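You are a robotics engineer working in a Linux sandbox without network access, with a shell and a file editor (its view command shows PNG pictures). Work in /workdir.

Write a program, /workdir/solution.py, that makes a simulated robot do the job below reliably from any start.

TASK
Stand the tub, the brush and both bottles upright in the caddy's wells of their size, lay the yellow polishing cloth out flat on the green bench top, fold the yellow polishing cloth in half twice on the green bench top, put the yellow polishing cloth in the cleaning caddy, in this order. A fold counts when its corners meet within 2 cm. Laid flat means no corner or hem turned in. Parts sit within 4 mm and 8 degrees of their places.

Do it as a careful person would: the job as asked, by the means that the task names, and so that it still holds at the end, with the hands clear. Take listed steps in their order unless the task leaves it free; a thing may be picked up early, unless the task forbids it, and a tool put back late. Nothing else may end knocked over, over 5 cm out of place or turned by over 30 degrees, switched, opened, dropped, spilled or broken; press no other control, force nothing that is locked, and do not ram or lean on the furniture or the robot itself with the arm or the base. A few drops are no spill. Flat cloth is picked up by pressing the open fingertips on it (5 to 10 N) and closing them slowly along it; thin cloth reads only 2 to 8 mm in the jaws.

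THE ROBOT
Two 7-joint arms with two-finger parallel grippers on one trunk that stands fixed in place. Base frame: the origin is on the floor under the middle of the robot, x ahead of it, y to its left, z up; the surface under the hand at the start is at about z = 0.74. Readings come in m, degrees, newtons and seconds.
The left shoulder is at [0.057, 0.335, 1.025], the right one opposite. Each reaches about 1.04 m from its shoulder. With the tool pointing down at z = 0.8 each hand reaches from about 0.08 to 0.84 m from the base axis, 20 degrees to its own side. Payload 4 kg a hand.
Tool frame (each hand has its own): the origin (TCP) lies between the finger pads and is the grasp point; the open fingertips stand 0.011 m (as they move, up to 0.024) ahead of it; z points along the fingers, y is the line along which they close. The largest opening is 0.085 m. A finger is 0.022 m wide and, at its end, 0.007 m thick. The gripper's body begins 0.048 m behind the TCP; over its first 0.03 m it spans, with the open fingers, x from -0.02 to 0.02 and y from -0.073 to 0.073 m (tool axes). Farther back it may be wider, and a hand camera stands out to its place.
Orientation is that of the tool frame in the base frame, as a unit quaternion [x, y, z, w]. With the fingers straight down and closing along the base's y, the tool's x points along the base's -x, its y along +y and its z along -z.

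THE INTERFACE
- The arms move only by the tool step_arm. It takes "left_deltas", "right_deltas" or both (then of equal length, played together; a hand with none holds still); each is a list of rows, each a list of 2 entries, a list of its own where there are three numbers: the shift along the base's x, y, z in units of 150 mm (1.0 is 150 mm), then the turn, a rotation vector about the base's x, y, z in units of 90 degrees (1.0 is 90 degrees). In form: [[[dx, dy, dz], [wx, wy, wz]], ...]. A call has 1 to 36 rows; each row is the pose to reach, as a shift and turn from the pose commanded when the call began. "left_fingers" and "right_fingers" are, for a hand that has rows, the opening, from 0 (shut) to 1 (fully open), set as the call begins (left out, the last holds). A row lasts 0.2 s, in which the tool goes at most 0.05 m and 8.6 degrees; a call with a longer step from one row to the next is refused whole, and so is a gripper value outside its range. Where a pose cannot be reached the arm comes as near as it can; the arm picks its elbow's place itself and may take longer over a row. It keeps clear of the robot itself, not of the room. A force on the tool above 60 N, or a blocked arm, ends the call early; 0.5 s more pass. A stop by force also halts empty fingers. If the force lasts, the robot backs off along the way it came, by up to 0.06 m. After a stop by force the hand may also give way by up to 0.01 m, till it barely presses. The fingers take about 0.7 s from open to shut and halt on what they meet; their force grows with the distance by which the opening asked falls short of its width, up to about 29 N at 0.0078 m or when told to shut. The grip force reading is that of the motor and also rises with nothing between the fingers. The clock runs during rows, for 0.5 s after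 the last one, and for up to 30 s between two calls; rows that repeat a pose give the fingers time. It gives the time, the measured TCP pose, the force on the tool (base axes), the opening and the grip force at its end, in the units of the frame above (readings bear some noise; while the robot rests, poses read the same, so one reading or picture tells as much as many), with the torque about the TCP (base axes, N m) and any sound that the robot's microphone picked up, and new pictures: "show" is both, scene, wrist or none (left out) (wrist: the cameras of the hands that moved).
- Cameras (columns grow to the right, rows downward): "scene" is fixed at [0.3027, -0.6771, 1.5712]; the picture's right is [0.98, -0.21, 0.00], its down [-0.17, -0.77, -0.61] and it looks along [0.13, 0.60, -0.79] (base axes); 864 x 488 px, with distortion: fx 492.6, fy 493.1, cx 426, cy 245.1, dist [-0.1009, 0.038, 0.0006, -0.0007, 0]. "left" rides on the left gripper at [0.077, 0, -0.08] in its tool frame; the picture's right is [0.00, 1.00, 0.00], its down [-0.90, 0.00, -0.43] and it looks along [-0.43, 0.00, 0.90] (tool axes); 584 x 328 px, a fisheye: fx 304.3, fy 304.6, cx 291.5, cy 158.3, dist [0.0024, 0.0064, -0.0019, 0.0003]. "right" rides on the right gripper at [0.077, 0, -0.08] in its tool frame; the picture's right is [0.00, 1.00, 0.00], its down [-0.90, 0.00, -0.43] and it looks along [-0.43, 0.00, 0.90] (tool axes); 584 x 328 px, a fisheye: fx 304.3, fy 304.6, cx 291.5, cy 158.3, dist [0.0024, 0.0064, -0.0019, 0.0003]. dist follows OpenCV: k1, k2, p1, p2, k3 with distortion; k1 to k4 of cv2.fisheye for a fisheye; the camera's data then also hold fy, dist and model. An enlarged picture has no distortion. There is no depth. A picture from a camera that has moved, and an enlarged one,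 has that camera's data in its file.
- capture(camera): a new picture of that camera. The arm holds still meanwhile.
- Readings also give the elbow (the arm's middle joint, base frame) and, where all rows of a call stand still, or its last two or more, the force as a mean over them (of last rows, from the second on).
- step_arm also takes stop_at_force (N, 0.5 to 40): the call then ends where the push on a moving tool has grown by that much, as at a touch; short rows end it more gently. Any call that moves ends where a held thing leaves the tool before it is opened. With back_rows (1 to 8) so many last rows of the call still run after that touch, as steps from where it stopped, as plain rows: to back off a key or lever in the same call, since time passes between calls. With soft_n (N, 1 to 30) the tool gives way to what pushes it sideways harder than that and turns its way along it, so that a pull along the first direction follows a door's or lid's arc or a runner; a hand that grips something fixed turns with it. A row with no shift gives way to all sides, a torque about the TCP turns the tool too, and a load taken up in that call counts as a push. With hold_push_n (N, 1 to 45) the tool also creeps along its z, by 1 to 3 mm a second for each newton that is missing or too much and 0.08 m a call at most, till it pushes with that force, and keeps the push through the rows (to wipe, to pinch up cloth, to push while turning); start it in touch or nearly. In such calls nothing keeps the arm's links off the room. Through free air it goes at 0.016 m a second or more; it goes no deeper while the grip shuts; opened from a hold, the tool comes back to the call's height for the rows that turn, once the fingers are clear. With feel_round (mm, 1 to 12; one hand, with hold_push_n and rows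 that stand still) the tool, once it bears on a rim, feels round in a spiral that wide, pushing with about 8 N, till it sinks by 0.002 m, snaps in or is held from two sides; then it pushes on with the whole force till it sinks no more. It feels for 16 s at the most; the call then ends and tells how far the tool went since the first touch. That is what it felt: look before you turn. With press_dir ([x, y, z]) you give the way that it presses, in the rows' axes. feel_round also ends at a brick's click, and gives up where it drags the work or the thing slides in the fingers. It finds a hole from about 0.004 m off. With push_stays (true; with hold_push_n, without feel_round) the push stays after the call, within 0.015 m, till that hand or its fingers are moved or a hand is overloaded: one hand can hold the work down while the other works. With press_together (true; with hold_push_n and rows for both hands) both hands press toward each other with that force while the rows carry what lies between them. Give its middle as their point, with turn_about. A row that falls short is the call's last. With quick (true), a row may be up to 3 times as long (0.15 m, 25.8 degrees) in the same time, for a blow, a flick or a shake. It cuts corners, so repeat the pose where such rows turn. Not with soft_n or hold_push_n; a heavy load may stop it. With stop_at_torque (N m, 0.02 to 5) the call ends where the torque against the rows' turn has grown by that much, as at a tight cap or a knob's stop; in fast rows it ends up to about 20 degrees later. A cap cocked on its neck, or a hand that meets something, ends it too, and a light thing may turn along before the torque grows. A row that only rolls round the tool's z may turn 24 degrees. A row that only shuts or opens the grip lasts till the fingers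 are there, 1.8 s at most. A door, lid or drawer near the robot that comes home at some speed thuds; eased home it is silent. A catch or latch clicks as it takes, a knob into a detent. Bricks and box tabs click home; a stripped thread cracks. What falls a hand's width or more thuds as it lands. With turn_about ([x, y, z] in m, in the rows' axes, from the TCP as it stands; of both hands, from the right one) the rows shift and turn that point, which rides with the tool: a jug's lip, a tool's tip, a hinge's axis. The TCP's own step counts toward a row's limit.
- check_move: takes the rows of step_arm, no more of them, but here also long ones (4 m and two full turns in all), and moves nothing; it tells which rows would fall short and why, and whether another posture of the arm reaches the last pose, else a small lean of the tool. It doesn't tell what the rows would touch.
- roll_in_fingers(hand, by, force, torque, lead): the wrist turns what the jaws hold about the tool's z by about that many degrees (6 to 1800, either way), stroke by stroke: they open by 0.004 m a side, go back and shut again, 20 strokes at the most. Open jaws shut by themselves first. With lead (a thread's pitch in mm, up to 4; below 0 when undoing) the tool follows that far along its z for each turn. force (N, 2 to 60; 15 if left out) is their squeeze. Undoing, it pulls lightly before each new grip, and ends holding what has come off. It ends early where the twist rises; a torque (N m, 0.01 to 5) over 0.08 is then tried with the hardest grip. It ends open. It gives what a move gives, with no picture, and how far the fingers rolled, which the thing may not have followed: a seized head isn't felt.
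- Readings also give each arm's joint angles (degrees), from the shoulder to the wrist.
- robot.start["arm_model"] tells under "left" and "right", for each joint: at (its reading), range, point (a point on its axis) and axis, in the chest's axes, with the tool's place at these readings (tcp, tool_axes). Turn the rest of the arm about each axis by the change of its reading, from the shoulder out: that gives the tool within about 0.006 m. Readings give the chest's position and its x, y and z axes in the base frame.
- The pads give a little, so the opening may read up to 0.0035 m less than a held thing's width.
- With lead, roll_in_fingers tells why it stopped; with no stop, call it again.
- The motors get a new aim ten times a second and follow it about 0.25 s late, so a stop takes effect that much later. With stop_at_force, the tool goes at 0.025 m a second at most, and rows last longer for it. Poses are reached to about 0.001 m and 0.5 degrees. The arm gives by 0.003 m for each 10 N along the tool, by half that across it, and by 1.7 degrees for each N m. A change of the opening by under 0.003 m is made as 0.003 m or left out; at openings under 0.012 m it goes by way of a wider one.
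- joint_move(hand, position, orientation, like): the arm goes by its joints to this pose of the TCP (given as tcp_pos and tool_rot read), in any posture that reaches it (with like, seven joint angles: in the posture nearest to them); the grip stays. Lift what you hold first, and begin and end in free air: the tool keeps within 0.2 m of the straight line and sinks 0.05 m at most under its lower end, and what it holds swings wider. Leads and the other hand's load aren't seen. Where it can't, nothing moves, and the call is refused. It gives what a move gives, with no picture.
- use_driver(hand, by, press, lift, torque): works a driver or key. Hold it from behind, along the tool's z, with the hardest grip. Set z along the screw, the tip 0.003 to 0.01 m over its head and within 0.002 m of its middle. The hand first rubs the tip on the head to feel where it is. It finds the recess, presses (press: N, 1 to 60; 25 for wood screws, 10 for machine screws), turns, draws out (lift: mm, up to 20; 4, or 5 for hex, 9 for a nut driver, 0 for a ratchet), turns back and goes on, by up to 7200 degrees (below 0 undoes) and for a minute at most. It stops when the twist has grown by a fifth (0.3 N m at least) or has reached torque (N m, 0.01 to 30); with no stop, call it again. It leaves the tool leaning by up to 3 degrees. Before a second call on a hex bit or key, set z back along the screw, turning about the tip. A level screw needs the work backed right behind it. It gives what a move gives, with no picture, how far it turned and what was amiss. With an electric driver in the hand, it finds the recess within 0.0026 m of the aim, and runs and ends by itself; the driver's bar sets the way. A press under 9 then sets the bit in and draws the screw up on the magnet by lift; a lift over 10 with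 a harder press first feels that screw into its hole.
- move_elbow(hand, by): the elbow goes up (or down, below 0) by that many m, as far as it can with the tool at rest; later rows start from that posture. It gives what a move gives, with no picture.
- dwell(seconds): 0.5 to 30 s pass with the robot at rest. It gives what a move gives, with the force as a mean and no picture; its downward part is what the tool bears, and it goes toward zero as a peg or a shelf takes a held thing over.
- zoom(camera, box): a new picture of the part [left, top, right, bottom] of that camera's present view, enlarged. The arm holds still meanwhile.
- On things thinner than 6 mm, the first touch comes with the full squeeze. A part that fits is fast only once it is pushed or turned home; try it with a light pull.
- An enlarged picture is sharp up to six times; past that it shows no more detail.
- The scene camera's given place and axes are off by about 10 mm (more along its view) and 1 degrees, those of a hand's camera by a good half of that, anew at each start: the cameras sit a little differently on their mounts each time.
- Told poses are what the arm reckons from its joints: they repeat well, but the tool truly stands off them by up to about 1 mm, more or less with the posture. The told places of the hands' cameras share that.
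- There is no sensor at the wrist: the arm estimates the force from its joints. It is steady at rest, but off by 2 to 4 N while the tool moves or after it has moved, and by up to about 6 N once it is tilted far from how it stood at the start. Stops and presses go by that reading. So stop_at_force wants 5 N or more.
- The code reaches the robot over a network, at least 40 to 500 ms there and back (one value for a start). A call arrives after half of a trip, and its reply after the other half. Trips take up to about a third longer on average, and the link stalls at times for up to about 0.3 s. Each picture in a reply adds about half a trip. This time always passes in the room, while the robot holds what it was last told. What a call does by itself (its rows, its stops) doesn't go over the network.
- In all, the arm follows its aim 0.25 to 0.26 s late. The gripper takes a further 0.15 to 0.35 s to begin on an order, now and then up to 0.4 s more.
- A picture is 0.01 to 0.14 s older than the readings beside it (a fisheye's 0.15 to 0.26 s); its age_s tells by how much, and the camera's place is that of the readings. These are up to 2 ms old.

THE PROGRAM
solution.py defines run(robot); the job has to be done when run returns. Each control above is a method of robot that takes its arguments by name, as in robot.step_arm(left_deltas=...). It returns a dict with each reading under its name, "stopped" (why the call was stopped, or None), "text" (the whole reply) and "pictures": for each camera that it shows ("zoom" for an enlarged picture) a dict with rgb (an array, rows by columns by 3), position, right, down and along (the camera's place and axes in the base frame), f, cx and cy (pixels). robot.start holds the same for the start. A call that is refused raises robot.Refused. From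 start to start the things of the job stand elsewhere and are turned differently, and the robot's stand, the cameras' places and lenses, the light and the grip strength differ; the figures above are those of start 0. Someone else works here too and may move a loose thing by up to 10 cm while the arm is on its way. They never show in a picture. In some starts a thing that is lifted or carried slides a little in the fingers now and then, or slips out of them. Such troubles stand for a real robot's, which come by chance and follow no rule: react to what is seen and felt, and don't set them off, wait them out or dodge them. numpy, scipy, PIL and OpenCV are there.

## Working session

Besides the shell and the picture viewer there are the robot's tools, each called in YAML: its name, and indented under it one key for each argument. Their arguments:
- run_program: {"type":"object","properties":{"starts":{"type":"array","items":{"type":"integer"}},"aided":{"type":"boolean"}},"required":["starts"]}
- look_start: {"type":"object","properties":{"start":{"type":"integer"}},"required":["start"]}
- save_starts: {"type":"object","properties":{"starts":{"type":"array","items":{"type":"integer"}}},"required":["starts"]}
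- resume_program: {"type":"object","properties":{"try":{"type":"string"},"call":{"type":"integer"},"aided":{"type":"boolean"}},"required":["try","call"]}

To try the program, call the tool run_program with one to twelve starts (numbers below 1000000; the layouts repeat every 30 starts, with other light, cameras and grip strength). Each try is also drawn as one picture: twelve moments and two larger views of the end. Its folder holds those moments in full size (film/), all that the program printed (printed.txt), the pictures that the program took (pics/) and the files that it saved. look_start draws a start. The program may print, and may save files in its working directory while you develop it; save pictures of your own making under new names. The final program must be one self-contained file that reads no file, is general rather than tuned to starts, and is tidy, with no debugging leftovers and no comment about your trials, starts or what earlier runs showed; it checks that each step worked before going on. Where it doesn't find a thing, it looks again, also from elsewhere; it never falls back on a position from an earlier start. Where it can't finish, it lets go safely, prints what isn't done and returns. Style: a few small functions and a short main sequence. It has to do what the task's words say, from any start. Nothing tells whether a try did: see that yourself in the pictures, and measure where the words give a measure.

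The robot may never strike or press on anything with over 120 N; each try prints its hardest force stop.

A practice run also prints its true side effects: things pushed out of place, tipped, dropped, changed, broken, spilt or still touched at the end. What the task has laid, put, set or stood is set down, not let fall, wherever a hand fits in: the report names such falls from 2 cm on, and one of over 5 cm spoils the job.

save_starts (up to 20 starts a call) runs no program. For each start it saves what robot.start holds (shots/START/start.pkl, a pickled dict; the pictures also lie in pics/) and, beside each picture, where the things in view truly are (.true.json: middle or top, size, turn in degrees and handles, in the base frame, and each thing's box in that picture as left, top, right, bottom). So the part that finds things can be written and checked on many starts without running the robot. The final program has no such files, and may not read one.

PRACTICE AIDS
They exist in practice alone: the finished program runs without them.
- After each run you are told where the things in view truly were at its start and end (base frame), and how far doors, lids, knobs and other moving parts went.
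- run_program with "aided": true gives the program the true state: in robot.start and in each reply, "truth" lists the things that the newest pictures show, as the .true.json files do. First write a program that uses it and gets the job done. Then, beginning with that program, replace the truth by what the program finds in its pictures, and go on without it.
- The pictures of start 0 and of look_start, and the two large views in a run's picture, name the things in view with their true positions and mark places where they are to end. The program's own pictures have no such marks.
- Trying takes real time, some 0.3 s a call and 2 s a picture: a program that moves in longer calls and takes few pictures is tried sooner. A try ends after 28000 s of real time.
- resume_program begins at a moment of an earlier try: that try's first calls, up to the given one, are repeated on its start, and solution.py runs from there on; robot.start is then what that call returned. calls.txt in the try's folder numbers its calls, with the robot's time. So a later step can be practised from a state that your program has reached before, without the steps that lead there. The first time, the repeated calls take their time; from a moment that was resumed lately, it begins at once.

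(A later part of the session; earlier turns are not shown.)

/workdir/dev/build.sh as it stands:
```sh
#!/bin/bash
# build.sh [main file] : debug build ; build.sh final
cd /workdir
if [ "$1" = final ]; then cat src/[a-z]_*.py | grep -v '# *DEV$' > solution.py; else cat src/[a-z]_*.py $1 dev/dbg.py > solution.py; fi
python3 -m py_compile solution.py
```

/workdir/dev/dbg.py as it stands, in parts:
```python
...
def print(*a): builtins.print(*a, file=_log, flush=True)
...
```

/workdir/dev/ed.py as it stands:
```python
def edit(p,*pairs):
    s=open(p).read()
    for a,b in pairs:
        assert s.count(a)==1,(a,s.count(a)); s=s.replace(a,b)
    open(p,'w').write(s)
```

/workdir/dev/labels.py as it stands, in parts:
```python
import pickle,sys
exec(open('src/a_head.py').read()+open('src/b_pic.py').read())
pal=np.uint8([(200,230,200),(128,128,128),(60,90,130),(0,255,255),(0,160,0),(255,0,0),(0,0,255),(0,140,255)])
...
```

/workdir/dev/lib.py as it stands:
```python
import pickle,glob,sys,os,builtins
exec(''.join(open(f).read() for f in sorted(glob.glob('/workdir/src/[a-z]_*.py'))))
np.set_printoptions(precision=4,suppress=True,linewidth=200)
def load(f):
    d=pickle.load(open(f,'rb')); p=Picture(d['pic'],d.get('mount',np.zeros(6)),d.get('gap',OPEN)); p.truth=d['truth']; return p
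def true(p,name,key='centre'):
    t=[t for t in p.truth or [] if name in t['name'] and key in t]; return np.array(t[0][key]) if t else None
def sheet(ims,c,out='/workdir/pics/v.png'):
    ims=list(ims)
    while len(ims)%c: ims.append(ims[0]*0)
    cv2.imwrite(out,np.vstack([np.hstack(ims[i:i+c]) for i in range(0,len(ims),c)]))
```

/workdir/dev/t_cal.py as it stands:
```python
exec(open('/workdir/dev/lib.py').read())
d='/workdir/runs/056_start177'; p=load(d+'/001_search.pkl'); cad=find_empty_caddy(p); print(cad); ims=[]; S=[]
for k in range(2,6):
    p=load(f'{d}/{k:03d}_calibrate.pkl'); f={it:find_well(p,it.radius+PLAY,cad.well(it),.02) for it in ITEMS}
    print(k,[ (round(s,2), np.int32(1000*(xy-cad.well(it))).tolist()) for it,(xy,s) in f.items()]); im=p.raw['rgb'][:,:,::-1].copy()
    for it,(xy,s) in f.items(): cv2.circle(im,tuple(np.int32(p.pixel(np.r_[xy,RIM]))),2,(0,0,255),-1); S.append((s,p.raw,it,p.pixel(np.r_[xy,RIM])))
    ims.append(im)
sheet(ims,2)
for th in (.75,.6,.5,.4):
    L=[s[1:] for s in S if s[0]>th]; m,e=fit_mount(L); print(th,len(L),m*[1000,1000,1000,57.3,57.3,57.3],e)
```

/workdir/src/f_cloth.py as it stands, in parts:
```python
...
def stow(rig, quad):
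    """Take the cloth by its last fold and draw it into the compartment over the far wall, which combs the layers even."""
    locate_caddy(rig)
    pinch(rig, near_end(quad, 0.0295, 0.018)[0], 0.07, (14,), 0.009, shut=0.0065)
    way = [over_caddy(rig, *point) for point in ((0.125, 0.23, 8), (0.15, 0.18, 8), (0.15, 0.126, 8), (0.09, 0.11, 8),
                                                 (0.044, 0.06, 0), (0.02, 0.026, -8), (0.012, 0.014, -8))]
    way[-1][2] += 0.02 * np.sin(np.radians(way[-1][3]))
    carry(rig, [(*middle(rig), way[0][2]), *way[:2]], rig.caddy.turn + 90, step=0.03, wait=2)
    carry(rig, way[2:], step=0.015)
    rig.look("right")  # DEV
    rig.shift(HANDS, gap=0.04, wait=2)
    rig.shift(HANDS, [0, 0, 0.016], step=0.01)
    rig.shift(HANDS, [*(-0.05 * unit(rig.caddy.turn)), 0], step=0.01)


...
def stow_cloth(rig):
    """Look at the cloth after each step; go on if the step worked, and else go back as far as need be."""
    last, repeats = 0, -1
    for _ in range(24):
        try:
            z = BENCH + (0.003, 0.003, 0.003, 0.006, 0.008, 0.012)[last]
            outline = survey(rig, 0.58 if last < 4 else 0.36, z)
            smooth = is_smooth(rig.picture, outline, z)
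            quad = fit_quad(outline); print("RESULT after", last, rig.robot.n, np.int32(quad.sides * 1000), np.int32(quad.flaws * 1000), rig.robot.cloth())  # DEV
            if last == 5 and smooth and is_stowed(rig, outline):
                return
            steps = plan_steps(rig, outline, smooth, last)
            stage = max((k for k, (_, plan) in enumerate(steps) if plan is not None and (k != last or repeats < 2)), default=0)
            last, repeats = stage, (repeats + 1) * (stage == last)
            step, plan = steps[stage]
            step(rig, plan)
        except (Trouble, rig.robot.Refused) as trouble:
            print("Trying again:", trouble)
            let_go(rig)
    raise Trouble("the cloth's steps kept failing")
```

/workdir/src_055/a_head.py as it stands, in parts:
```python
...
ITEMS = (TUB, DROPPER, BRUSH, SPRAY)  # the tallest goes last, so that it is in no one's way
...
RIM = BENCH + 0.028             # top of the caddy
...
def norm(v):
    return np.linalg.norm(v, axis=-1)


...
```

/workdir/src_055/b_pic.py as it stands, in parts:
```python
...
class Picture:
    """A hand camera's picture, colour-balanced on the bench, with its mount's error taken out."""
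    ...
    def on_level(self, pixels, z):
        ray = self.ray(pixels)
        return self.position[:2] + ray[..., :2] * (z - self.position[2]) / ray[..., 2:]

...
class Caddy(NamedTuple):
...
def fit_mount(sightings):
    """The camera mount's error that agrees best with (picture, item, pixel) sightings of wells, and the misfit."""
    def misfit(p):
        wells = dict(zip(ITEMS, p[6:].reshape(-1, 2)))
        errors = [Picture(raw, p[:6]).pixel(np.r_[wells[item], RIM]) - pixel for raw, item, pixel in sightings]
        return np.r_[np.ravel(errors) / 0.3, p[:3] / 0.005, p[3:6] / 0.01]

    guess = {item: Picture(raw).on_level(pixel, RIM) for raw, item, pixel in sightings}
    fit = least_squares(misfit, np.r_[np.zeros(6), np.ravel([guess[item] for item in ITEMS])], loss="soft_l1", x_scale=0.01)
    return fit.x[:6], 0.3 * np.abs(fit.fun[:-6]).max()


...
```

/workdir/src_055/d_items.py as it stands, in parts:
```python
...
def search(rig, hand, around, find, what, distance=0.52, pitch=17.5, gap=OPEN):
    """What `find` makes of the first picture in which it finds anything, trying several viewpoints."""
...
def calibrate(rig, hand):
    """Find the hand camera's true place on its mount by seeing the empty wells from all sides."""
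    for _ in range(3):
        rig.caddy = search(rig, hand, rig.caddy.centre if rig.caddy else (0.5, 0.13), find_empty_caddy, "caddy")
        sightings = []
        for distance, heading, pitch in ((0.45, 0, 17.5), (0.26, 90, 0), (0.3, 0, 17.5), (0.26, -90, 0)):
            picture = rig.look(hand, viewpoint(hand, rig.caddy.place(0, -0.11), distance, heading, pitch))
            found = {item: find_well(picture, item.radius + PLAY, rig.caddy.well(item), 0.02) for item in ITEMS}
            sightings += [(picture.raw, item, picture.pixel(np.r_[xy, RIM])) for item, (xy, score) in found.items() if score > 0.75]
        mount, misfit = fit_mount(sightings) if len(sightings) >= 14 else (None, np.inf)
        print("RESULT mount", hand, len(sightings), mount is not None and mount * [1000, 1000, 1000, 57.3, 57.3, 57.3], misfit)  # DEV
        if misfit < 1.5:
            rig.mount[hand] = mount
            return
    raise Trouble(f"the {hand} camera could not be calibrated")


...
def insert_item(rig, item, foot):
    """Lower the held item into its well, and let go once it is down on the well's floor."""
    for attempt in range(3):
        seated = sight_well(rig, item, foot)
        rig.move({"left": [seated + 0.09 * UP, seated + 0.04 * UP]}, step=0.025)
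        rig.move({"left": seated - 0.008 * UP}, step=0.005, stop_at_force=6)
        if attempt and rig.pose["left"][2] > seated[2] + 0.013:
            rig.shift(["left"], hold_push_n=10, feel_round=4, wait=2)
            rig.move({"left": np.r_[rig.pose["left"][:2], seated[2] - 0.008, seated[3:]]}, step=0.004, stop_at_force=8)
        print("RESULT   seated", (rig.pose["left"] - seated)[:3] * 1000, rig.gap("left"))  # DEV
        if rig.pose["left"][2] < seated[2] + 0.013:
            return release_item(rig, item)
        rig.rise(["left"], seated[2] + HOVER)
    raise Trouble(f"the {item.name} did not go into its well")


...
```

```bash
cd /workdir && rm -rf src_056 && cp -r src src_056 && python3 - <<'E'
exec(open('dev/ed.py').read())
edit('src/d_items.py',
("    for _ in range(3):\n        rig.caddy = search(rig, hand","    for attempt in range(3):\n        rig.caddy = search(rig, hand"),
("if len(sightings) >= 14 else","if len(sightings) >= 10 else"),
("            rig.mount[hand] = mount\n            return\n","            rig.mount[hand] = mount\n            if attempt or len(sightings) == 16:\n                return\n"))
edit('src/b_pic.py',
("p[:3] / 0.005, p[3:6] / 0.01]","p[:3] / [0.005, 0.005, 0.01], p[3:6] / 0.01]"),
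("    def misfit(p):\n        wells = dict(zip(ITEMS, p[6:].reshape(-1, 2)))","    guess = {item: Picture(raw).on_level(pixel, RIM) for raw, item, pixel in sightings}\n\n    def misfit(p):\n        wells = dict(zip(guess, p[6:].reshape(-1, 2)))"),
("    guess = {item: Picture(raw).on_level(pixel, RIM) for raw, item, pixel in sightings}\n    fit = least_squares(misfit, np.r_[np.zeros(6), np.ravel([guess[item] for item in ITEMS])]","    fit = least_squares(misfit, np.r_[np.zeros(6), np.ravel(list(guess.values()))]"))
edit('src/f_cloth.py',("shut=0.0065)","shut=0.004)"))
E
dev/build.sh && python3 dev/t_cal.py; cat dev/t_sw.py; cat dev/t_st.py; python3 dev/t_sw.py 052 054 055 056
```

```text
Caddy(centre=array([0.456, 0.116]), turn=np.float64(0.0))
2 [(np.float32(1.0), [-11, -9]), (np.float32(1.0), [-1, -10]), (np.float32(1.0), [-4, -10]), (np.float32(1.0), [-7, -10])]
3 [(np.float32(0.48), [-10, -13]), (np.float32(1.0), [5, -13]), (np.float32(1.0), [0, -13]), (np.float32(0.78), [-4, -13])]
4 [(np.float32(0.69), [-14, -10]), (np.float32(1.0), [0, -10]), (np.float32(1.0), [-3, -10]), (np.float32(0.91), [-8, -10])]
5 [(np.float32(0.49), [-11, -6]), (np.float32(1.0), [3, -6]), (np.float32(1.0), [0, -6]), (np.float32(0.77), [-5, -6])]
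0.75 13 [ -2.0747  -2.6902 -19.6422  -0.3057   0.325    0.2044] 0.4776762309145397
0.6 14 [ -2.0136  -2.8982 -22.0333  -0.4043   0.306    0.2496] 0.4694301802858831
0.5 14 [ -2.0136  -2.8982 -22.0333  -0.4043   0.306    0.2496] 0.4694301802858831
0.4 16 [ -2.157   -2.9948 -23.2008  -0.4527   0.3424   0.1941] 0.4757748577121106
import re,glob,sys,numpy as np
for r in sys.argv[1:]:
  for d in sorted(glob.glob(f'/workdir/runs/{r}_start*'),key=lambda d:int(d.split('start')[1])):
    T=open(d+'/log.txt').read(); i=T.find("['pinch', 'stow']")
    if i<0: continue
    L=re.findall(r"\['(?:pinch|carry)', 'stow'\] s \| l \[(.*?)\] F(\[.*?\]) g(\S+) q\S+ \| r \[(.*?)\] F(\[.*?\]) g(\S+) q",T[i-30:T.find('RESULT after',i)])
    E=lambda a:max(eval('['+a[1]+','+a[2]+']')) if a else -1
    b=list(re.finditer(r"RESULT after 4 .*? edges \[(.*?)\] diag \[(.*?)\]",T[:i])); a=re.search(r"RESULT after 5 .*? edges \[(.*?)\] diag \[(.*?)\]",T[i:])
    v=re.search(r"RESULT variant (.*)",T)
    print(f"{d.split('/')[-1].replace('start',''):8s}",'L',' '.join(f'{l[2]:8s}' for l in L[2:]),'| R',' '.join(f'{l[5]:8s}' for l in L[2:]),'|',E(b[-1] if b else None),'>',E(a),v[1][:60] if v and r in('054','053') else '')
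# corner trace during the stow relative to the right hand's fingertips, in the caddy frame (far, left, up); order c0(bottom outer) c3 c2 c1
import re,glob,sys,numpy as np
for d in sorted(glob.glob(f'/workdir/runs/{sys.argv[1]}_start*'),key=lambda d:int(d.split('start')[1])):
    if len(sys.argv)>2 and sys.argv[2]!='*' and d.split('start')[1] not in sys.argv[2].split(','): continue
    T=open(d+'/log.txt').read(); i=max(T.rfind('RESULT after 4'),T.rfind('f2 done'))
    if i<0 or 'hem_stow' in T: continue
    print('==',d.split('start')[1],*re.findall(r'RESULT variant (.*)',T)); H=None; last=None
    for l in T[T.rfind(' pic ',0,i)-5:].split('\n'):
        m=re.search(r"\| l \[(.*?)\] F(\[.*?\]) (g\S+).*\| r \[(.*?)\] F(\[.*?\]) (g\S+)",l)
        if m: H=np.array(m[4].split(),float); g=(m[3],m[6])
        m=re.search(r"pic \d+ \w+ \['(\w+)'.*?(\[\[.*?\]\])",l)
        if m:
            C=np.array(eval(m[2]))[[0,3,2,1]]
            if last is not None and np.abs(C-last).max()<.0015: continue
            last=C; o=H-[0,0,.024] if H is not None else C.mean(0)*[1,1,0]+[0,0,.74]; D=np.int32(np.round(1000*(C-o)))
            print('  ',m[1].ljust(12),'x',D[:,0],'y',D[:,1],'dz',D[:,2],'z',np.int32(np.round(1000*(C[:,2]-.74))),'max %d'%(1000*max(np.linalg.norm(p-q) for p in C for q in C)),g if H is not None else '')
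052_150  L 11.2/23  6.7/23   6.7/23   6.7/22   | R 14.0/23  11.2/25  11.2/24  11.2/24  | -1 > -1 
052_151  L 8.4/36   6.8/30   6.0/28   6.4/28   | R 10.4/38  10.0/38  10.0/36  10.0/36  | -1 > -1 
052_152  L 6.5/29   6.0/28   5.6/26   6.0/28   | R 11.6/34  8.3/37   8.0/36   8.0/36   | -1 > -1 
052_153  L 8.5/13   6.8/9    6.1/9    6.5/8    | R 11.2/24  11.2/23  11.2/23  11.2/22  | -1 > -1 
052_154  L 12.0/19  10.8/16  7.6/10   7.6/10   | R 14.8/20  14.8/20  14.8/20  14.8/20  | -1 > -1 
052_155  L 8.7/41   6.9/32   6.0/31   6.0/30   | R 6.0/27   6.0/26   6.0/26   6.0/26   | -1 > -1 
052_156  L 6.0/27   6.0/27   6.0/27   6.0/26   | R 9.2/37   7.6/30   7.2/30   7.2/30   | -1 > -1 
052_157  L 10.8/20  8.0/15   6.0/11   6.0/11   | R 9.2/20   7.6/18   7.2/16   7.2/17   | -1 > -1 
052_158  L 10.0/26  9.2/23   8.8/22   8.8/22   | R 7.7/19   6.8/17   6.8/18   6.8/17   | -1 > -1 
052_159  L 6.7/18   4.8/40   4.8/40   4.8/40   | R 7.6/38   6.7/34   6.7/34   6.7/35   | -1 > -1 
052_160  L 6.5/14   5.3/28   5.3/28   5.3/28   | R 11.5/27  10.7/28  11.2/28  10.7/28  | -1 > -1 
052_161  L 8.8/23   6.1/16   6.1/16   6.1/16   | R 11.2/27  10.9/26  11.2/26  11.5/26  | -1 > -1 
054_3    L 11.2/17  7.9/9    7.2/7    7.2/7    | R 6.5/20   6.5/20   6.5/21   6.5/20   | 26 > 18 {'shut': 0.0055, 'rej': -1}
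054_4    L 8.8/17   7.3/11   6.6/11   6.6/11   | R 11.5/22  7.3/8    7.3/8    7.3/8    | 22 > 33 {'shut': 0.007, 'rej': -1}
054_7    L 10.8/20  9.6/17   9.6/16   9.6/16   | R 7.9/9    7.7/9    7.7/8    7.7/8    | 12 > 10 {'shut': 0.0055, 'rej': -1}
054_10   L 11.2/14  7.6/11   6.4/8    6.4/7    | R 12.8/14  10.4/23  10.0/14  9.6/13   | 15 > 9 {'shut': 0.0055, 'rej': -1}
054_14   L 11.6/12  10.0/10  7.1/4    7.7/5    | R 13.9/15  12.1/11  10.4/11  10.4/11  | 15 > 27 {'shut': 0.0055, 'rej': -1}
054_15   L 12.6/15  9.2/18   9.6/14   9.6/14   | R 8.5/12   7.8/9    7.0/9    7.0/10   | 15 > 11 {'shut': 0.0055, 'rej': -1}
054_17   L 8.4/8    7.6/6    7.3/3    7.3/3    | R 8.7/9    8.1/6    7.6/5    7.6/4    | 16 > 14 {'shut': 0.007, 'rej': -1}
054_18   L 7.7/14   7.7/9    8.1/5    8.7/7    | R 11.2/25  11.2/25  11.2/25  11.2/25  | 33 > 30 {'shut': 0.007, 'rej': -1}
054_23   L 7.3/18   7.3/18   6.6/17   6.6/17   | R 11.2/27  8.0/6    7.7/4    7.7/4    | 14 > 10 {'shut': 0.007, 'rej': 5}
055_3    L 11.5/15  10.8/12  10.8/12  10.8/12  | R 11.2/13  11.2/12  10.8/11  10.8/10  | 11 > 17 
055_4    L 11.9/26  11.5/25  9.5/18   9.5/18   | R 12.3/20  6.6/20   6.3/11   6.3/12   | 15 > 15 
055_5    L 9.7/19   10.3/0   6.8/6    6.8/6    | R 14.3/29  11.2/23  11.7/26  11.7/25  | 14 > 16 
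055_6    L 12.2/13  11.2/11  10.9/10  10.9/10  | R 9.6/9    8.0/5    8.0/4    8.0/4    | 14 > 13 
055_8    L 11.6/24  10.8/20  10.4/20  10.4/19  | R 10.8/22  10.0/19  8.8/14   8.8/14   | 19 > 16 
055_10   L 7.6/19   6.4/16   6.0/15   6.0/15   | R 9.6/12   8.8/10   8.4/9    8.4/9    | 15 > 18 
055_11   L 10.8/14  9.6/12   7.6/8    7.6/7    | R 9.2/13   8.9/11   7.9/10   7.9/9    | 30 > 18 
055_14   L 12.1/11  8.8/6    7.7/3    7.7/4    | R 13.3/16  12.1/12  11.2/11  11.2/10  | 15 > 15 
055_18   L 10.9/23  9.6/17   8.1/10   8.1/11   | R 7.1/6    7.1/6    7.1/5    7.1/5    | 15 > 16 
055_23   L 10.5/27  10.1/25  10.1/25  10.1/25  | R 7.3/18   6.6/17   6.6/16   6.6/16   | 21 > 26 
056_167  L 10.8/18  8.9/12   7.6/4    7.6/4    | R 13.5/21  11.6/21  11.6/20  11.6/20  | 13 > 14 
056_168  L 7.9/16   7.6/5    7.2/4    7.6/5    | R 9.7/14   8.6/12   8.3/11   8.3/10   | 12 > 13 
056_173  L 10.1/18  7.9/9    7.2/6    6.8/6    | R 11.2/21  11.2/20  11.2/21  11.2/21  | 15 > 19 
056_174  L 8.9/6    8.1/5    7.8/4    7.8/4    | R 15.2/12  11.8/14  11.8/14  8.5/2    | 15 > 69 
056_175  L 9.9/18   8.0/11   6.4/4    | R 11.3/17  8.7/14   6.0/0    | 16 > 88 
056_176  L 8.0/10   6.9/7    7.1/8    7.1/8    | R 15.3/19  14.8/19  11.2/14  11.2/14  | 14 > 18 
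056_178  L 11.5/10  7.7/16   6.7/12   6.7/12   | R 10.9/24  10.4/23  10.4/23  10.4/22  | 18 > 11 
056_179  L 8.0/19   6.4/12   6.0/10   6.0/10   | R 14.0/25  9.7/18   9.7/18   9.7/18   | 16 > 12 
056_183  L 7.2/10   6.7/8    6.7/8    6.7/9    | R 9.1/17   7.2/11   7.2/10   7.2/10   | 14 > 31 
056_186  L 9.9/17   7.7/7    7.2/5    7.2/5    | R 14.1/23  11.2/26  11.2/26  11.2/26  | 12 > 10 
056_190  L 10.8/22  8.8/16   6.4/22   6.4/22   | R 9.2/16   8.8/14   8.4/13   8.4/13   | 12 > 17 
```

```bash
cd /workdir && python3 dev/t_st.py 056 183,173,176,190,174,167 | cut -c1-170; python3 dev/t_st.py 054 14,4 | cut -c1-170
```

```text
== 167
   search       x [ 3  1 -4 -1] y [-1  6  0 -6] dz [ 3  1 11  7] z [ 3  1 11  7] max 13 
   stow         x [97 99 97 95] y [ -8  -4 -15  -9] dz [16 15  6 19] z [35 34 25 38] max 14 ('g7.6/4', 'g11.6/20')
== 173
   search       x [ 2 -1 -2  0] y [ 0  6 -1 -4] dz [ 2  1 15 13] z [ 2  1 15 13] max 15 
   stow         x [102 103  86  98] y [-17 -12 -18 -13] dz [ 8  6 11 17] z [28 26 31 37] max 18 ('g6.8/6', 'g11.2/21')
== 174
   search       x [-5 -6  4  7] y [ 0  4 -1 -2] dz [ 3  1 10  8] z [ 3  1 10  8] max 15 
   stow         x [130 118  90 136] y [ 34  16 -18  36] dz [19 24 22 31] z [33 38 36 45] max 71 ('g7.8/4', 'g8.5/2')
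   search       x [177 164 143 181] y [ 31  13 -20  33] dz [-147 -145 -158 -134] z [43 45 32 56] max 69 ('g40.7/0', 'g40.3/0')
   search       x [198 192 189 187] y [573 557 522 574] dz [-230 -243 -272 -217] z [50 37  8 63] max 75 ('g40.0/0', 'g39.6/0')
   search       x [201 193 181 196] y [566 552 517 568] dz [-239 -251 -275 -224] z [41 29  5 56] max 73 ('g40.0/0', 'g40.0/0')
   search       x [ 15  83 204  41] y [313 156 187 178] dz [-276 -276 -278 -279] z [4 4 2 1] max 227 ('g40.0/0', 'g40.0/0')
   search       x [ -16  -94 -186  -11] y [260 138   2  -2] dz [-188 -177 -184 -187] z [ 1 12  5  2] max 308 ('g40.3/0', 'g40.3/0')
   search       x [-236  -40  -24 -217] y [198 236   7  22] dz [-180 -146 -189 -167] z [10 44  1 23] max 284 ('g40.3/0', 'g40.3/0')
   search       x [ -18 -248 -280  -66] y [232 285 -20 -18] dz [-153 -190 -190 -162] z [38  1  1 29] max 365 ('g39.6/0', 'g40.0/0')
   search       x [270 -27 -34 250] y [293 289 -21  -1] dz [-189 -189 -189 -189] z [1 1 1 1] max 437 ('g40.3/0', 'g40.3/0')
   search       x [  29 -270 -255   31] y [297 281 -34   4] dz [-187 -189 -189 -189] z [3 1 1 1] max 436 ('g40.3/0', 'g40.3/0')
   search       x [272 -31 -36 254] y [300 295 -17   4] dz [-188 -188 -188 -188] z [1 1 1 1] max 441 ('g40.3/0', 'g40.3/0')
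   search       x [-236  -24  -47 -261] y [322 284 -11  26] dz [-176 -187 -186 -172] z [14  3  4 18] max 383 ('g40.3/0', 'g40.3/0')
   search       x [-15 246 234 -32] y [302 276 -24   7] dz [-183 -167 -187 -177] z [ 6 22  2 12] max 410 ('g40.3/0', 'g40.3/0')
   search       x [-269   32   27 -266] y [310 282 -18  11] dz [-182 -160 -188 -176] z [ 7 29  1 13] max 441 ('g40.0/0', 'g39.6/0')
   search       x [-47 246 256 -28] y [290 284 -20   8] dz [-173 -162 -188 -179] z [16 27  1 10] max 433 ('g40.3/0', 'g40.0/0')
   search       x [  -9 -266 -195   34] y [ 213  188 -116  -11] dz [-170 -189 -189 -180] z [20  1  1 10] max 378 ('g40.0/0', 'g40.0/0')
   search       x [272 -34 -26 253] y [294 293 -17   4] dz [-189 -189 -185 -189] z [1 1 5 1] max 430 ('g40.3/0', 'g40.3/0')
   search       x [  38 -270 -254   35] y [294 281 -35   9] dz [-186 -187 -187 -187] z [2 1 1 1] max 439 ('g40.3/0', 'g40.3/0')
   search       x [272 -35 -32 252] y [297 297 -17   5] dz [-188 -188 -187 -188] z [1 1 2 1] max 437 ('g40.0/0', 'g40.3/0')
   search       x [278 -35 -28 247] y [284 288 -21  -6] dz [-190 -190 -190 -190] z [1 1 1 1] max 432 ('g40.0/0', 'g40.3/0')
== 176
   search       x [ 1 -1  1  0] y [-2  5 -1 -3] dz [ 3  1 14 12] z [ 3  1 14 12] max 14 
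   stow         x [89 90 84 90] y [-26 -20 -26 -14] dz [15 13 17 29] z [30 28 32 44] max 17 ('g7.1/8', 'g11.2/14')
   search       x [138 140 135 141] y [-25 -20 -26 -13] dz [-161 -163 -160 -148] z [29 27 30 42] max 18 ('g40.0/0', 'g40.0/0')
== 183
   search       x [ 5  3 -6 -2] y [-1  5 -1 -3] dz [ 3  1 11  7] z [ 3  1 11  7] max 14 
   stow         x [96 97 82 89] y [ -8  -2 -22 -14] dz [32 30 12 23] z [49 47 29 40] max 31 ('g6.7/9', 'g7.2/10')
== 190
   search       x [ 4  1 -4 -1] y [-1  5  0 -3] dz [ 3  2 12 12] z [ 3  2 12 12] max 12 
   stow         x [92 94 86 84] y [ -8  -7 -19  -5] dz [20 18 14 25] z [38 36 32 43] max 17 ('g6.4/22', 'g8.4/13')
== 4 {'shut': 0.007, 'rej': -1}
   search       x [ -9 -10   7  10] y [-3  4  2 -2] dz [ 4  2 12 10] z [ 4  2 12 10] max 22 
   stow         x [ 79  78  86 101] y [-52 -46 -40 -43] dz [-3 -5  8  8] z [ 7  5 18 18] max 26 ('g7.3/11', 'g7.3/8')
   stow         x [11  7 21 22] y [-15  -1  -5   5] dz [ -97  -96  -94 -111] z [83 84 86 69] max 26 ('g6.6/11', 'g7.3/8')
   stow         x [89 86 82 91] y [-27 -21 -10  -5] dz [ 4  0 20 28] z [19 15 35 43] max 32 ('g6.6/11', 'g7.3/8')
   search       x [140 137 133 142] y [-27 -20 -10  -5] dz [-174 -177 -157 -149] z [17 14 34 42] max 33 ('g39.9/0', 'g39.9/0')
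== 14 {'shut': 0.0055, 'rej': -1}
   search       x [ 0 -3 -1  6] y [-1  5  1 -5] dz [ 3  1 12  9] z [ 3  1 12  9] max 15 
   stow         x [85 82 82 91] y [-53 -48 -51 -55] dz [-7 -9  5  3] z [ 3  1 15 13] max 16 ('g10.0/10', 'g12.1/11')
   stow         x [ 5  3 19 23] y [-16 -12 -19  -8] dz [-112 -105  -92 -114] z [67 74 87 65] max 24 ('g7.1/4', 'g10.4/11')
   stow         x [93 91 84 91] y [-18 -17 -20 -12] dz [18  4 18 32] z [33 19 33 47] max 28 ('g7.7/5', 'g10.4/11')
```

```bash
cd /workdir && sed -i 's/for _ in range(24):/for _ in range(18):/' src/f_cloth.py && cat > dev/t_sb.py <<'E'
# bench offsets (flip frame) vs caddy pair distances for the first stow of each aided run
import re,glob,sys,numpy as np
np.set_printoptions(linewidth=200,suppress=True)
R=[]
u=np.array([np.cos(np.radians(70)),np.sin(np.radians(70)),0]); v=np.array([-u[1],u[0],0])
for r in sys.argv[1:]:
  for d in sorted(glob.glob(f'/workdir/runs/{r}_start*'),key=lambda d:int(d.split('start')[1])):
    T=open(d+'/log.txt').read(); i=T.find("['pinch', 'stow']")
    if i<0: continue
    P=lambda s:[np.array(eval(m))[[3,0,1,2]] for m in re.findall(r"pic \d+ \w+ \['\w+'.*?(\[\[.*?\]\])",s)]
    j=T.find('RESULT after',i); j=len(T) if j<0 else j
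    b=P(T[:i]); a=P(T[i:j])
    if not a or not b: continue
    B,A=b[-1]*1000,a[-1]*1000
    D=lambda C:np.array([np.linalg.norm(C[p]-C[q]) for p,q in((0,1),(0,2),(0,3),(1,2),(1,3),(2,3))])
    bb=(B-B[:2].mean(0))
    aa=(A-A[:2].mean(0))
    print(f"{d.split('/')[-1].replace('start',''):8s}",'bench u',np.int32(np.round(bb@u)),'v',np.int32(np.round(bb@v)),'z',np.int32(B[:,2]-740),'%2d'%D(B).max(),'| caddy x',np.int32(np.round(aa[:,0])),'y',np.int32(np.round(aa[:,1])),'z',np.int32(A[:,2]-740),'pairs',np.int32(D(A)),'*'*int(D(A).max()>=20))
E
python3 dev/t_sb.py 049 050 051 053 054 055 056
```

```text
049_1    bench u [ 3 -3  0  0] v [ 2 -2  1 12] z [ 4  6 16 15] 17 | caddy x [ 1 -1 -7 -5] y [ 2 -2  5 -1] z [31 33 41 25] pairs [ 4 13  9 12  9 17] 
049_2    bench u [ 3 -3 -4  2] v [ 2 -2  1  5] z [ 3  5 15 13] 13 | caddy x [ 0  0 -6 -4] y [0 0 2 0] z [29 32 39 27] pairs [ 3 12  5  9  6 12] 
049_6    bench u [ 3 -3 -3 55] v [ 1 -1  7 88] z [ 3  5 16  5] 105 | caddy x [  0   0  -6 -14] y [  6  -6  -2 -10] z [21 22 24 16] pairs [13 10 22  7 14 14] *
049_7    bench u [ 2 -2 -3  0] v [ 2 -2  2  8] z [ 3  5  9 16] 15 | caddy x [-38  38  34  25] y [  8  -8 -22 -26] z [ 6 38 42 32] pairs [83 85 75 16 23 13] *
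049_12   bench u [ 2 -2 -4 -1] v [ 1 -1  1  6] z [ 5  6 14 14] 11 | caddy x [ 1 -1 -1  1] y [  2  -2  -8 -14] z [45 47 41 31] pairs [ 5 11 21  8 19 11] *
049_15   bench u [ 6 -6 -8 -9] v [-1  1  5 17] z [ 5  4 14 11] 24 | caddy x [-3  3  1 -9] y [ 13 -13 -16 -16] z [ 6 15 18  9] pairs [28 31 29  4 13 13] *
049_18   bench u [ 3 -3  0  3] v [ 3 -3 -4  1] z [ 1  3 14 12] 14 | caddy x [-2  2  0 -4] y [ 16 -16  -9 -11] z [18 37 46 35] pairs [37 37 31 11  8 11] *
049_19   bench u [ 3 -3 -5  0] v [ 1 -1  1  6] z [ 2  4 15 13] 14 | caddy x [ 1 -1 -6 -5] y [ 0  0 -2 -8] z [27 31 37 28] pairs [ 4 12 10  7  8 10] 
049_20   bench u [ 6 -6 -5  0] v [ 3 -3  1  5] z [ 2  1 14 12] 16 | caddy x [  0   0 -12  -4] y [ 5 -5  2 -4] z [34 36 39 25] pairs [10 13 13 13 11 17] 
049_21   bench u [ 2 -2 -7 -1] v [ 2 -2  1  0] z [ 2  4 13 14] 14 | caddy x [ 1 -1 -8 -7] y [ 2 -2  4 -2] z [29 30 42 35] pairs [ 4 15 10 15  7  9] 
049_22   bench u [ 2 -2  0 -1] v [ 2 -2 -1  4] z [ 3  5 10 12]  9 | caddy x [ 1 -1 -5 -4] y [ 0  0  4 -4] z [29 32 37 27] pairs [ 3 10  7  7  7 12] 
050_3    bench u [ 2 -2 -5 -4] v [ 1 -1  0  7] z [ 2  3 11 13] 13 | caddy x [ 1 -1 -5 -4] y [ 2 -2  4 -8] z [32 33 41 28] pairs [ 3 11 11 10  9 17] 
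050_4    bench u [ 2 -2 -3 -2] v [ 1 -1 -6 -8] z [ 1  2  8 10] 13 | caddy x [ 0  0 -1 -3] y [ 2 -2  5  5] z [18 25 31 33] pairs [ 8 13 15  9 11  2] 
050_5    bench u [ 2 -2  0  1] v [ 1 -1  2  7] z [ 3  5 17 15] 14 | caddy x [  0   0 -10  -8] y [ 2 -2  2  2] z [28 29 34 21] pairs [ 5 11 10 11 11 13] 
050_6    bench u [ 2 -2  0  2] v [ 2 -2 -1 -7] z [2 4 6 9] 11 | caddy x [ 0  0  0 -2] y [ 2 -2 -8 -8] z [32 34 24 26] pairs [ 4 12 12 11 10  2] 
050_8    bench u [ 1 -1  0 -3] v [ 3 -3 -5 -6] z [ 2  5  6 10] 12 | caddy x [0 0 1 0] y [ 4 -4  0 -4] z [12 15 17 19] pairs [ 7  6 10  3  4  4] 
050_10   bench u [ 5 -5 -5 -2] v [ 3 -3 -3 -6] z [ 1  2  9 11] 14 | caddy x [ 0  0 -4 -3] y [ 5 -5  0  3] z [13 25 32 34] pairs [15 20 21  9 12  3] *
050_11   bench u [ 2 -2  1 90] v [ -1   1   2 112] z [ 3  3 11  5] 144 | caddy x [  0   0  -3 -64] y [ 2 -2 -4 86] z [32 30 29 21] pairs [  5   8 106   3 109 109] *
050_14   bench u [ 2 -2  0  2] v [ 2 -2  0 -3] z [ 2  4  6 14] 13 | caddy x [-5  5  7 -2] y [ 14 -14  -8 -16] z [41 27 30 28] pairs [33 27 33  7  7 12] *
050_17   bench u [ 3 -3 -5 11] v [ 2 -2  5  9] z [1 4 9 8] 18 | caddy x [  0   0 -10 -18] y [ 8 -8  0 -2] z [17 16 15 12] pairs [16 13 21 12 18  7] *
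050_23   bench u [ 2 -2 -2 -2] v [ 2 -2  2 11] z [ 3  5 16 14] 15 | caddy x [ 1 -1 -4 -5] y [  2  -2  -9 -13] z [43 45 37 21] pairs [ 4 13 27 11 26 16] *
051_3    bench u [  3  -3 -10   0] v [ 3 -3 -1  5] z [ 1  3 11 12] 16 | caddy x [ 1 -1 -5 -6] y [ 4 -4  0 -4] z [24 26 34 20] pairs [ 9 12 11  9  7 14] 
051_4    bench u [ 2 -2  1 -2] v [ 1 -1 -7 -7] z [ 1  3 10 11] 13 | caddy x [ 0  0 -8 -4] y [ 2 -2  4 -4] z [28 28 34 30] pairs [ 5 10  8 11  4 10] 
051_5    bench u [ 2 -2 -3  0] v [ 2 -2 -3 -5] z [ 1  2 12 13] 14 | caddy x [-1  1 -2 -2] y [ 3 -3 -1  2] z [12 14 19 21] pairs [6 8 9 6 9 3] 
051_6    bench u [ 2 -2 -4 -1] v [ 1 -1  1  5] z [ 3  5 14 13] 12 | caddy x [ 0  0 -4 -4] y [ 2 -2  6 -2] z [31 32 38 26] pairs [ 5  9  8 10  6 14] 
051_10   bench u [ 4 -4 -5 -8] v [ 3 -3 -1 16] z [ 1  4 11  6] 19 | caddy x [-4  4 -2 -2] y [ 14 -14 -12 -26] z [49 37 42 20] pairs [32 27 49  7 20 26] *
051_11   bench u [ 1 -1  2  2] v [ 1 -1 -2  6] z [ 3  5 14 17] 14 | caddy x [ 0  0 -5 -6] y [-3  3 12  3] z [28 30 35 23] pairs [ 6 17  9 11  9 15] 
051_14   bench u [ 2 -2 -5 -3] v [ 2 -2  3 10] z [ 3  5 15 17] 17 | caddy x [ 1 -1 -5  2] y [  4  -4 -10 -14] z [38 39 37 25] pairs [ 7 14 22  7 18 14] *
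051_15   bench u [ 3 -3  1  8] v [ 1 -1 -2  7] z [ 2  4 13 14] 16 | caddy x [ 1 -1 -7 -9] y [ 2 -2  4  0] z [30 33 41 34] pairs [ 6 13 10 11  8  7] 
051_17   bench u [ 3 -3 -6 -6] v [ 3 -3  6  8] z [ 2  3 14 14] 15 | caddy x [  1  -1  -7 -11] y [  3  -3  -2 -14] z [25 27 26 14] pairs [ 6  9 23  6 19 17] *
051_23   bench u [ 2 -2  1  1] v [ 2 -2  3  4] z [ 2  4 13 14] 12 | caddy x [ 0  0 -4 -4] y [ 2 -2  6  4] z [29 30 34 23] pairs [ 5  8  7 10 10 11] 
051_24   bench u [ 2 -2 -2  3] v [ 1 -1 -7 -2] z [ 3  5 14 19] 16 | caddy x [ 1 -1 -3 -4] y [ 2 -2  2  0] z [27 28 41 35] pairs [ 5 14  9 14  8  6] 
053_3    bench u [ 3 -3  4 -4] v [ 3 -3  2 13] z [ 1  1 12 14] 20 | caddy x [0 0 0 0] y [  4  -4 -10 -20] z [44 44 33 24] pairs [ 8 17 31 12 25 13] *
053_4    bench u [ 3 -3 -3  4] v [ 0  0 -2 -6] z [ 3  5 13 15] 13 | caddy x [  1  -1  -6 -16] y [ 2 -2 -1  2] z [27 26 40 42] pairs [ 4 15 22 14 22 10] *
053_5    bench u [ 6 -6 -9 11] v [ -2   2  67 111] z [ 9  2 24  9] 113 | caddy x [  6  -6  -2 -49] y [  8  -8  -4 -20] z [18 15 27 35] pairs [21 17 64 13 48 49] *
053_6    bench u [ 3 -3 -5  0] v [ 1 -1 -1  8] z [ 2  4 12 12] 12 | caddy x [ 0  0 -4 -4] y [ 2 -2 -2 -4] z [31 33 38 24] pairs [ 5  9 10  5  9 14] 
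053_10   bench u [  2  -2 -10  -1] v [ 2 -2 16 31] z [ 3  4 14  8] 32 | caddy x [  0   0  -8 -16] y [  4  -4 -10  -8] z [46 43 28 16] pairs [ 9 24 36 18 31 14] *
053_11   bench u [ 3 -3  9 99] v [ -4   4   6 142] z [ 7  3 20 15] 174 | caddy x [  14  -14  -31 -139] y [ 15 -15 -14  82] z [47 33 32 27] pairs [ 43  55 168  17 158 144] *
053_14   bench u [ 4 -4 -1  8] v [ 1 -1  1 27] z [ 3  5 15 19] 34 | caddy x [  0   0  -6 -12] y [ 3 -3 -1 -8] z [32 33 38 29] pairs [ 6  9 16  7 12 12] 
053_15   bench u [ 6 -6  2 41] v [ -1   1  -4 106] z [ 6  3 20 20] 117 | caddy x [ 1 -1 -2 -3] y [ 3 -3 -3 -6] z [35 35 44 34] pairs [ 6 11  9  9  3 10] 
053_24   bench u [ 4 -4 -6 -9] v [-2  2  2  8] z [ 6  4 16 12] 16 | caddy x [ 1 -1 -2 -1] y [ 2 -2 -2 -6] z [26 26 33 25] pairs [5 8 9 7 4 9] 
054_3    bench u [ 3 -3  9 20] v [  1  -1 -20 -14] z [ 4  6 13 11] 26 | caddy x [0 0 2 2] y [ 2 -2 12 16] z [14 17 20 20] pairs [ 5 11 14 14 18  4] 
054_4    bench u [ 3 -3  4  7] v [  2  -2 -19 -15] z [ 2  4 10 12] 22 | caddy x [-2  2  4 -6] y [ 4 -4 18 14] z [14 17 42 34] pairs [ 8 32 22 33 25 13] *
054_7    bench u [ 2 -2  0  0] v [ 2 -2  1  4] z [ 2  3 12 14] 12 | caddy x [ 1 -1 -6 -5] y [ 1 -1  5 -1] z [31 35 38 30] pairs [ 4 10  6  8  6 10] 
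054_10   bench u [  4  -4 -11  -7] v [ 1 -1  3 10] z [1 1 6 7] 15 | caddy x [ 0  0 -1 -9] y [ 2 -2  0 -2] z [15 17 18 15] pairs [4 3 9 2 9 8] 
054_14   bench u [ 2 -2 -4 -1] v [ 2 -2 -9 -1] z [ 1  3  9 12] 15 | caddy x [ 0  0 -2 -8] y [ 0  0  6 -2] z [19 32 46 32] pairs [13 27 15 15  8 17] *
054_15   bench u [ 3 -3 -3 -1] v [ 1 -1  2  8] z [ 3  5 15 17] 15 | caddy x [ 1 -1 -8 -6] y [ 1 -1  1 -4] z [31 33 38 29] pairs [ 3 11  8  8  7 10] 
054_17   bench u [ 3 -3 -6 -5] v [ 3 -3 -2  3] z [ 1  3 14 15] 16 | caddy x [ 0  0 -6 -6] y [ 5 -5 -3 -8] z [28 30 35 24] pairs [10 12 14  8  8 12] 
054_18   bench u [ 8 -8 -7 -4] v [  8  -8 -18 -13] z [ 3  1 17 18] 33 | caddy x [-2  2 -4 -8] y [ 8 -8  2 -4] z [12 32 42 35] pairs [25 30 25 15 11  9] *
054_23   bench u [ 2 -2 -3 -1] v [ 1 -1 -2 -4] z [ 1  2 12 14] 14 | caddy x [ 0  0 -1 -5] y [ 3 -3  1 -1] z [15 18 25 22] pairs [ 6 10  9  8  6  5] 
055_3    bench u [ 2 -2 -1  1] v [ 2 -2 -2  4] z [ 2  4 11 13] 11 | caddy x [ 1 -1 -4 -4] y [ 2 -2  4 -4] z [33 35 40 24] pairs [ 5  8 11  9 11 17] 
055_4    bench u [ 2 -2 -1  0] v [ 1 -1 -8 -9] z [ 1  3 11 13] 15 | caddy x [ 0  0 -4 -4] y [ 1 -1 -4 -4] z [18 20 28 32] pairs [ 2 11 15  9 13  4] 
055_5    bench u [ 2 -2 -2 -1] v [ 3 -3 -9 -1] z [ 2  4  9 12] 14 | caddy x [ 2 -2  1 -6] y [ 2 -2  4 -1] z [24 29 40 26] pairs [ 7 16  8 12  5 16] 
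055_6    bench u [ 4 -4 -4  1] v [ 3 -3  2  6] z [ 1  4 13 14] 14 | caddy x [ 0  0 -7 -6] y [ 6 -6  0 -2] z [31 33 37 27] pairs [13 11 11 10  9 10] 
055_8    bench u [ 3 -3 -3 -1] v [ 1 -1  0 14] z [ 3  5 10 18] 19 | caddy x [  1  -1  -4 -11] y [ 2 -2  6  0] z [32 33 39 26] pairs [ 5  9 13 11 12 16] 
055_10   bench u [ 3 -3 -5 -4] v [ 2 -2 -4  4] z [ 1  2  5 15] 15 | caddy x [ 1 -1  0 -6] y [ 0  0  4 -6] z [33 36 43 30] pairs [ 3 10 10  8  9 18] 
055_11   bench u [  9  -9 -11 -11] v [  6  -6 -15 -14] z [ 1 20  6  1] 30 | caddy x [ 8 -8  3  8] y [ 4 -4  4 -1] z [32 28 40 32] pairs [18  9  5 18 16 10] 
055_14   bench u [ 2 -2  5  9] v [ 2 -2 -3  0] z [ 2  4 15 14] 15 | caddy x [  0   0  -6 -10] y [ 2 -2  8 10] z [24 28 36 31] pairs [ 6 14 14 14 15  7] 
055_18   bench u [ 3 -3 -2 -5] v [ 3 -3  3  5] z [ 1  3 13 14] 15 | caddy x [ 1 -1 -9 -3] y [ 2 -2  2 -8] z [28 33 37 26] pairs [ 7 13 10 10  8 16] 
055_23   bench u [-4  4  7  0] v [ 0  0 15 -4] z [ 4  3 15  9] 21 | caddy x [ -2   2 -15   1] y [-6  6 16 11] z [13 17 19 21] pairs [13 26 19 19  6 16] *
056_167  bench u [ 3 -3 -9 -4] v [ 2 -2  0  5] z [ 1  3  7 11] 13 | caddy x [ 0  0 -2  0] y [  2  -2  -4 -10] z [33 34 38 25] pairs [ 5  8 14  4 11 14] 
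056_168  bench u [ 2 -2 -2 -3] v [ 2 -2 -3  3] z [ 2  3 12 12] 12 | caddy x [ 1 -1 -6 -5] y [ 0  0  2 -5] z [34 39 44 32] pairs [ 5 12  8  7  9 13] 
056_173  bench u [ 2 -2 -7 -5] v [ 2 -2 -2  1] z [ 1  2 13 15] 15 | caddy x [  0   0  -4 -16] y [ 2 -2  2 -4] z [25 27 36 31] pairs [ 5 12 19 10 16 13] 
056_174  bench u [ 2 -2  1  0] v [  1  -1 -13 -10] z [ 1  3  8 10] 15 | caddy x [ -6   6  10 -28] y [ -9   9  11 -42] z [45 43 56 32] pairs [22 28 41 13 62 69] *
056_175  bench u [ 3 -3 -3  5] v [  2  -2  -5 -10] z [ 1  3 14 12] 16 | caddy x [-24  24  40  52] y [ 14 -14 -16 -30] z [1 1 1 1] pairs [56 70 88 15 31 19] *
056_176  bench u [ 2 -2 -4 -2] v [ 2 -2 -1 -2] z [ 1  3 12 14] 14 | caddy x [ 1 -1  2 -4] y [ 2 -2  8 -4] z [27 29 42 30] pairs [ 5 16  8 17  3 18] 
056_178  bench u [ 3 -3 -2 12] v [ 2 -2 -1  2] z [ 2  4 12 14] 18 | caddy x [ 0  0  0 -6] y [ 2 -2  2  6] z [19 23 30 24] pairs [ 6 11  8  8 10  9] 
056_179  bench u [ 2 -2 -6 -1] v [ 1 -1 -8 -8] z [ 1  2 11 10] 16 | caddy x [ 0  0 -5 -7] y [ 2 -2  4  2] z [18 23 29 26] pairs [ 5 12 10  9  8  4] 
056_183  bench u [ 2 -2 -7 -6] v [ 2 -2  4  8] z [ 1  3  7 11] 14 | caddy x [  0   0  -8 -14] y [  3  -3  -9 -18] z [46 48 39 28] pairs [ 6 16 31 12 28 15] *
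056_186  bench u [ 3 -3  0  7] v [ 2 -2 -3  0] z [ 1  3 12 10] 12 | caddy x [ 0  0 -4 -6] y [ 3 -3  3  2] z [28 30 37 27] pairs [ 6  9  6  9  7 10] 
056_190  bench u [ 2 -2 -6 -4] v [ 2 -2  2  5] z [ 2  3 12 12] 12 | caddy x [ 1 -1 -9 -6] y [  0   0   2 -12] z [35 37 42 31] pairs [ 3 12 14  9 13 17] 
```

```bash
cd /workdir && dev/build.sh && timeout 300 python3 dev/t_mock.py 2>&1 | tail -5
```

```text
t 123
RESULT after 5 0 [167 132 161 150] [2 5 9 3] 
RESULT   in caddy [-36 -87] [109  89]
RESULT   pinched [0.003]
RESULT   pinched [0.003]
```

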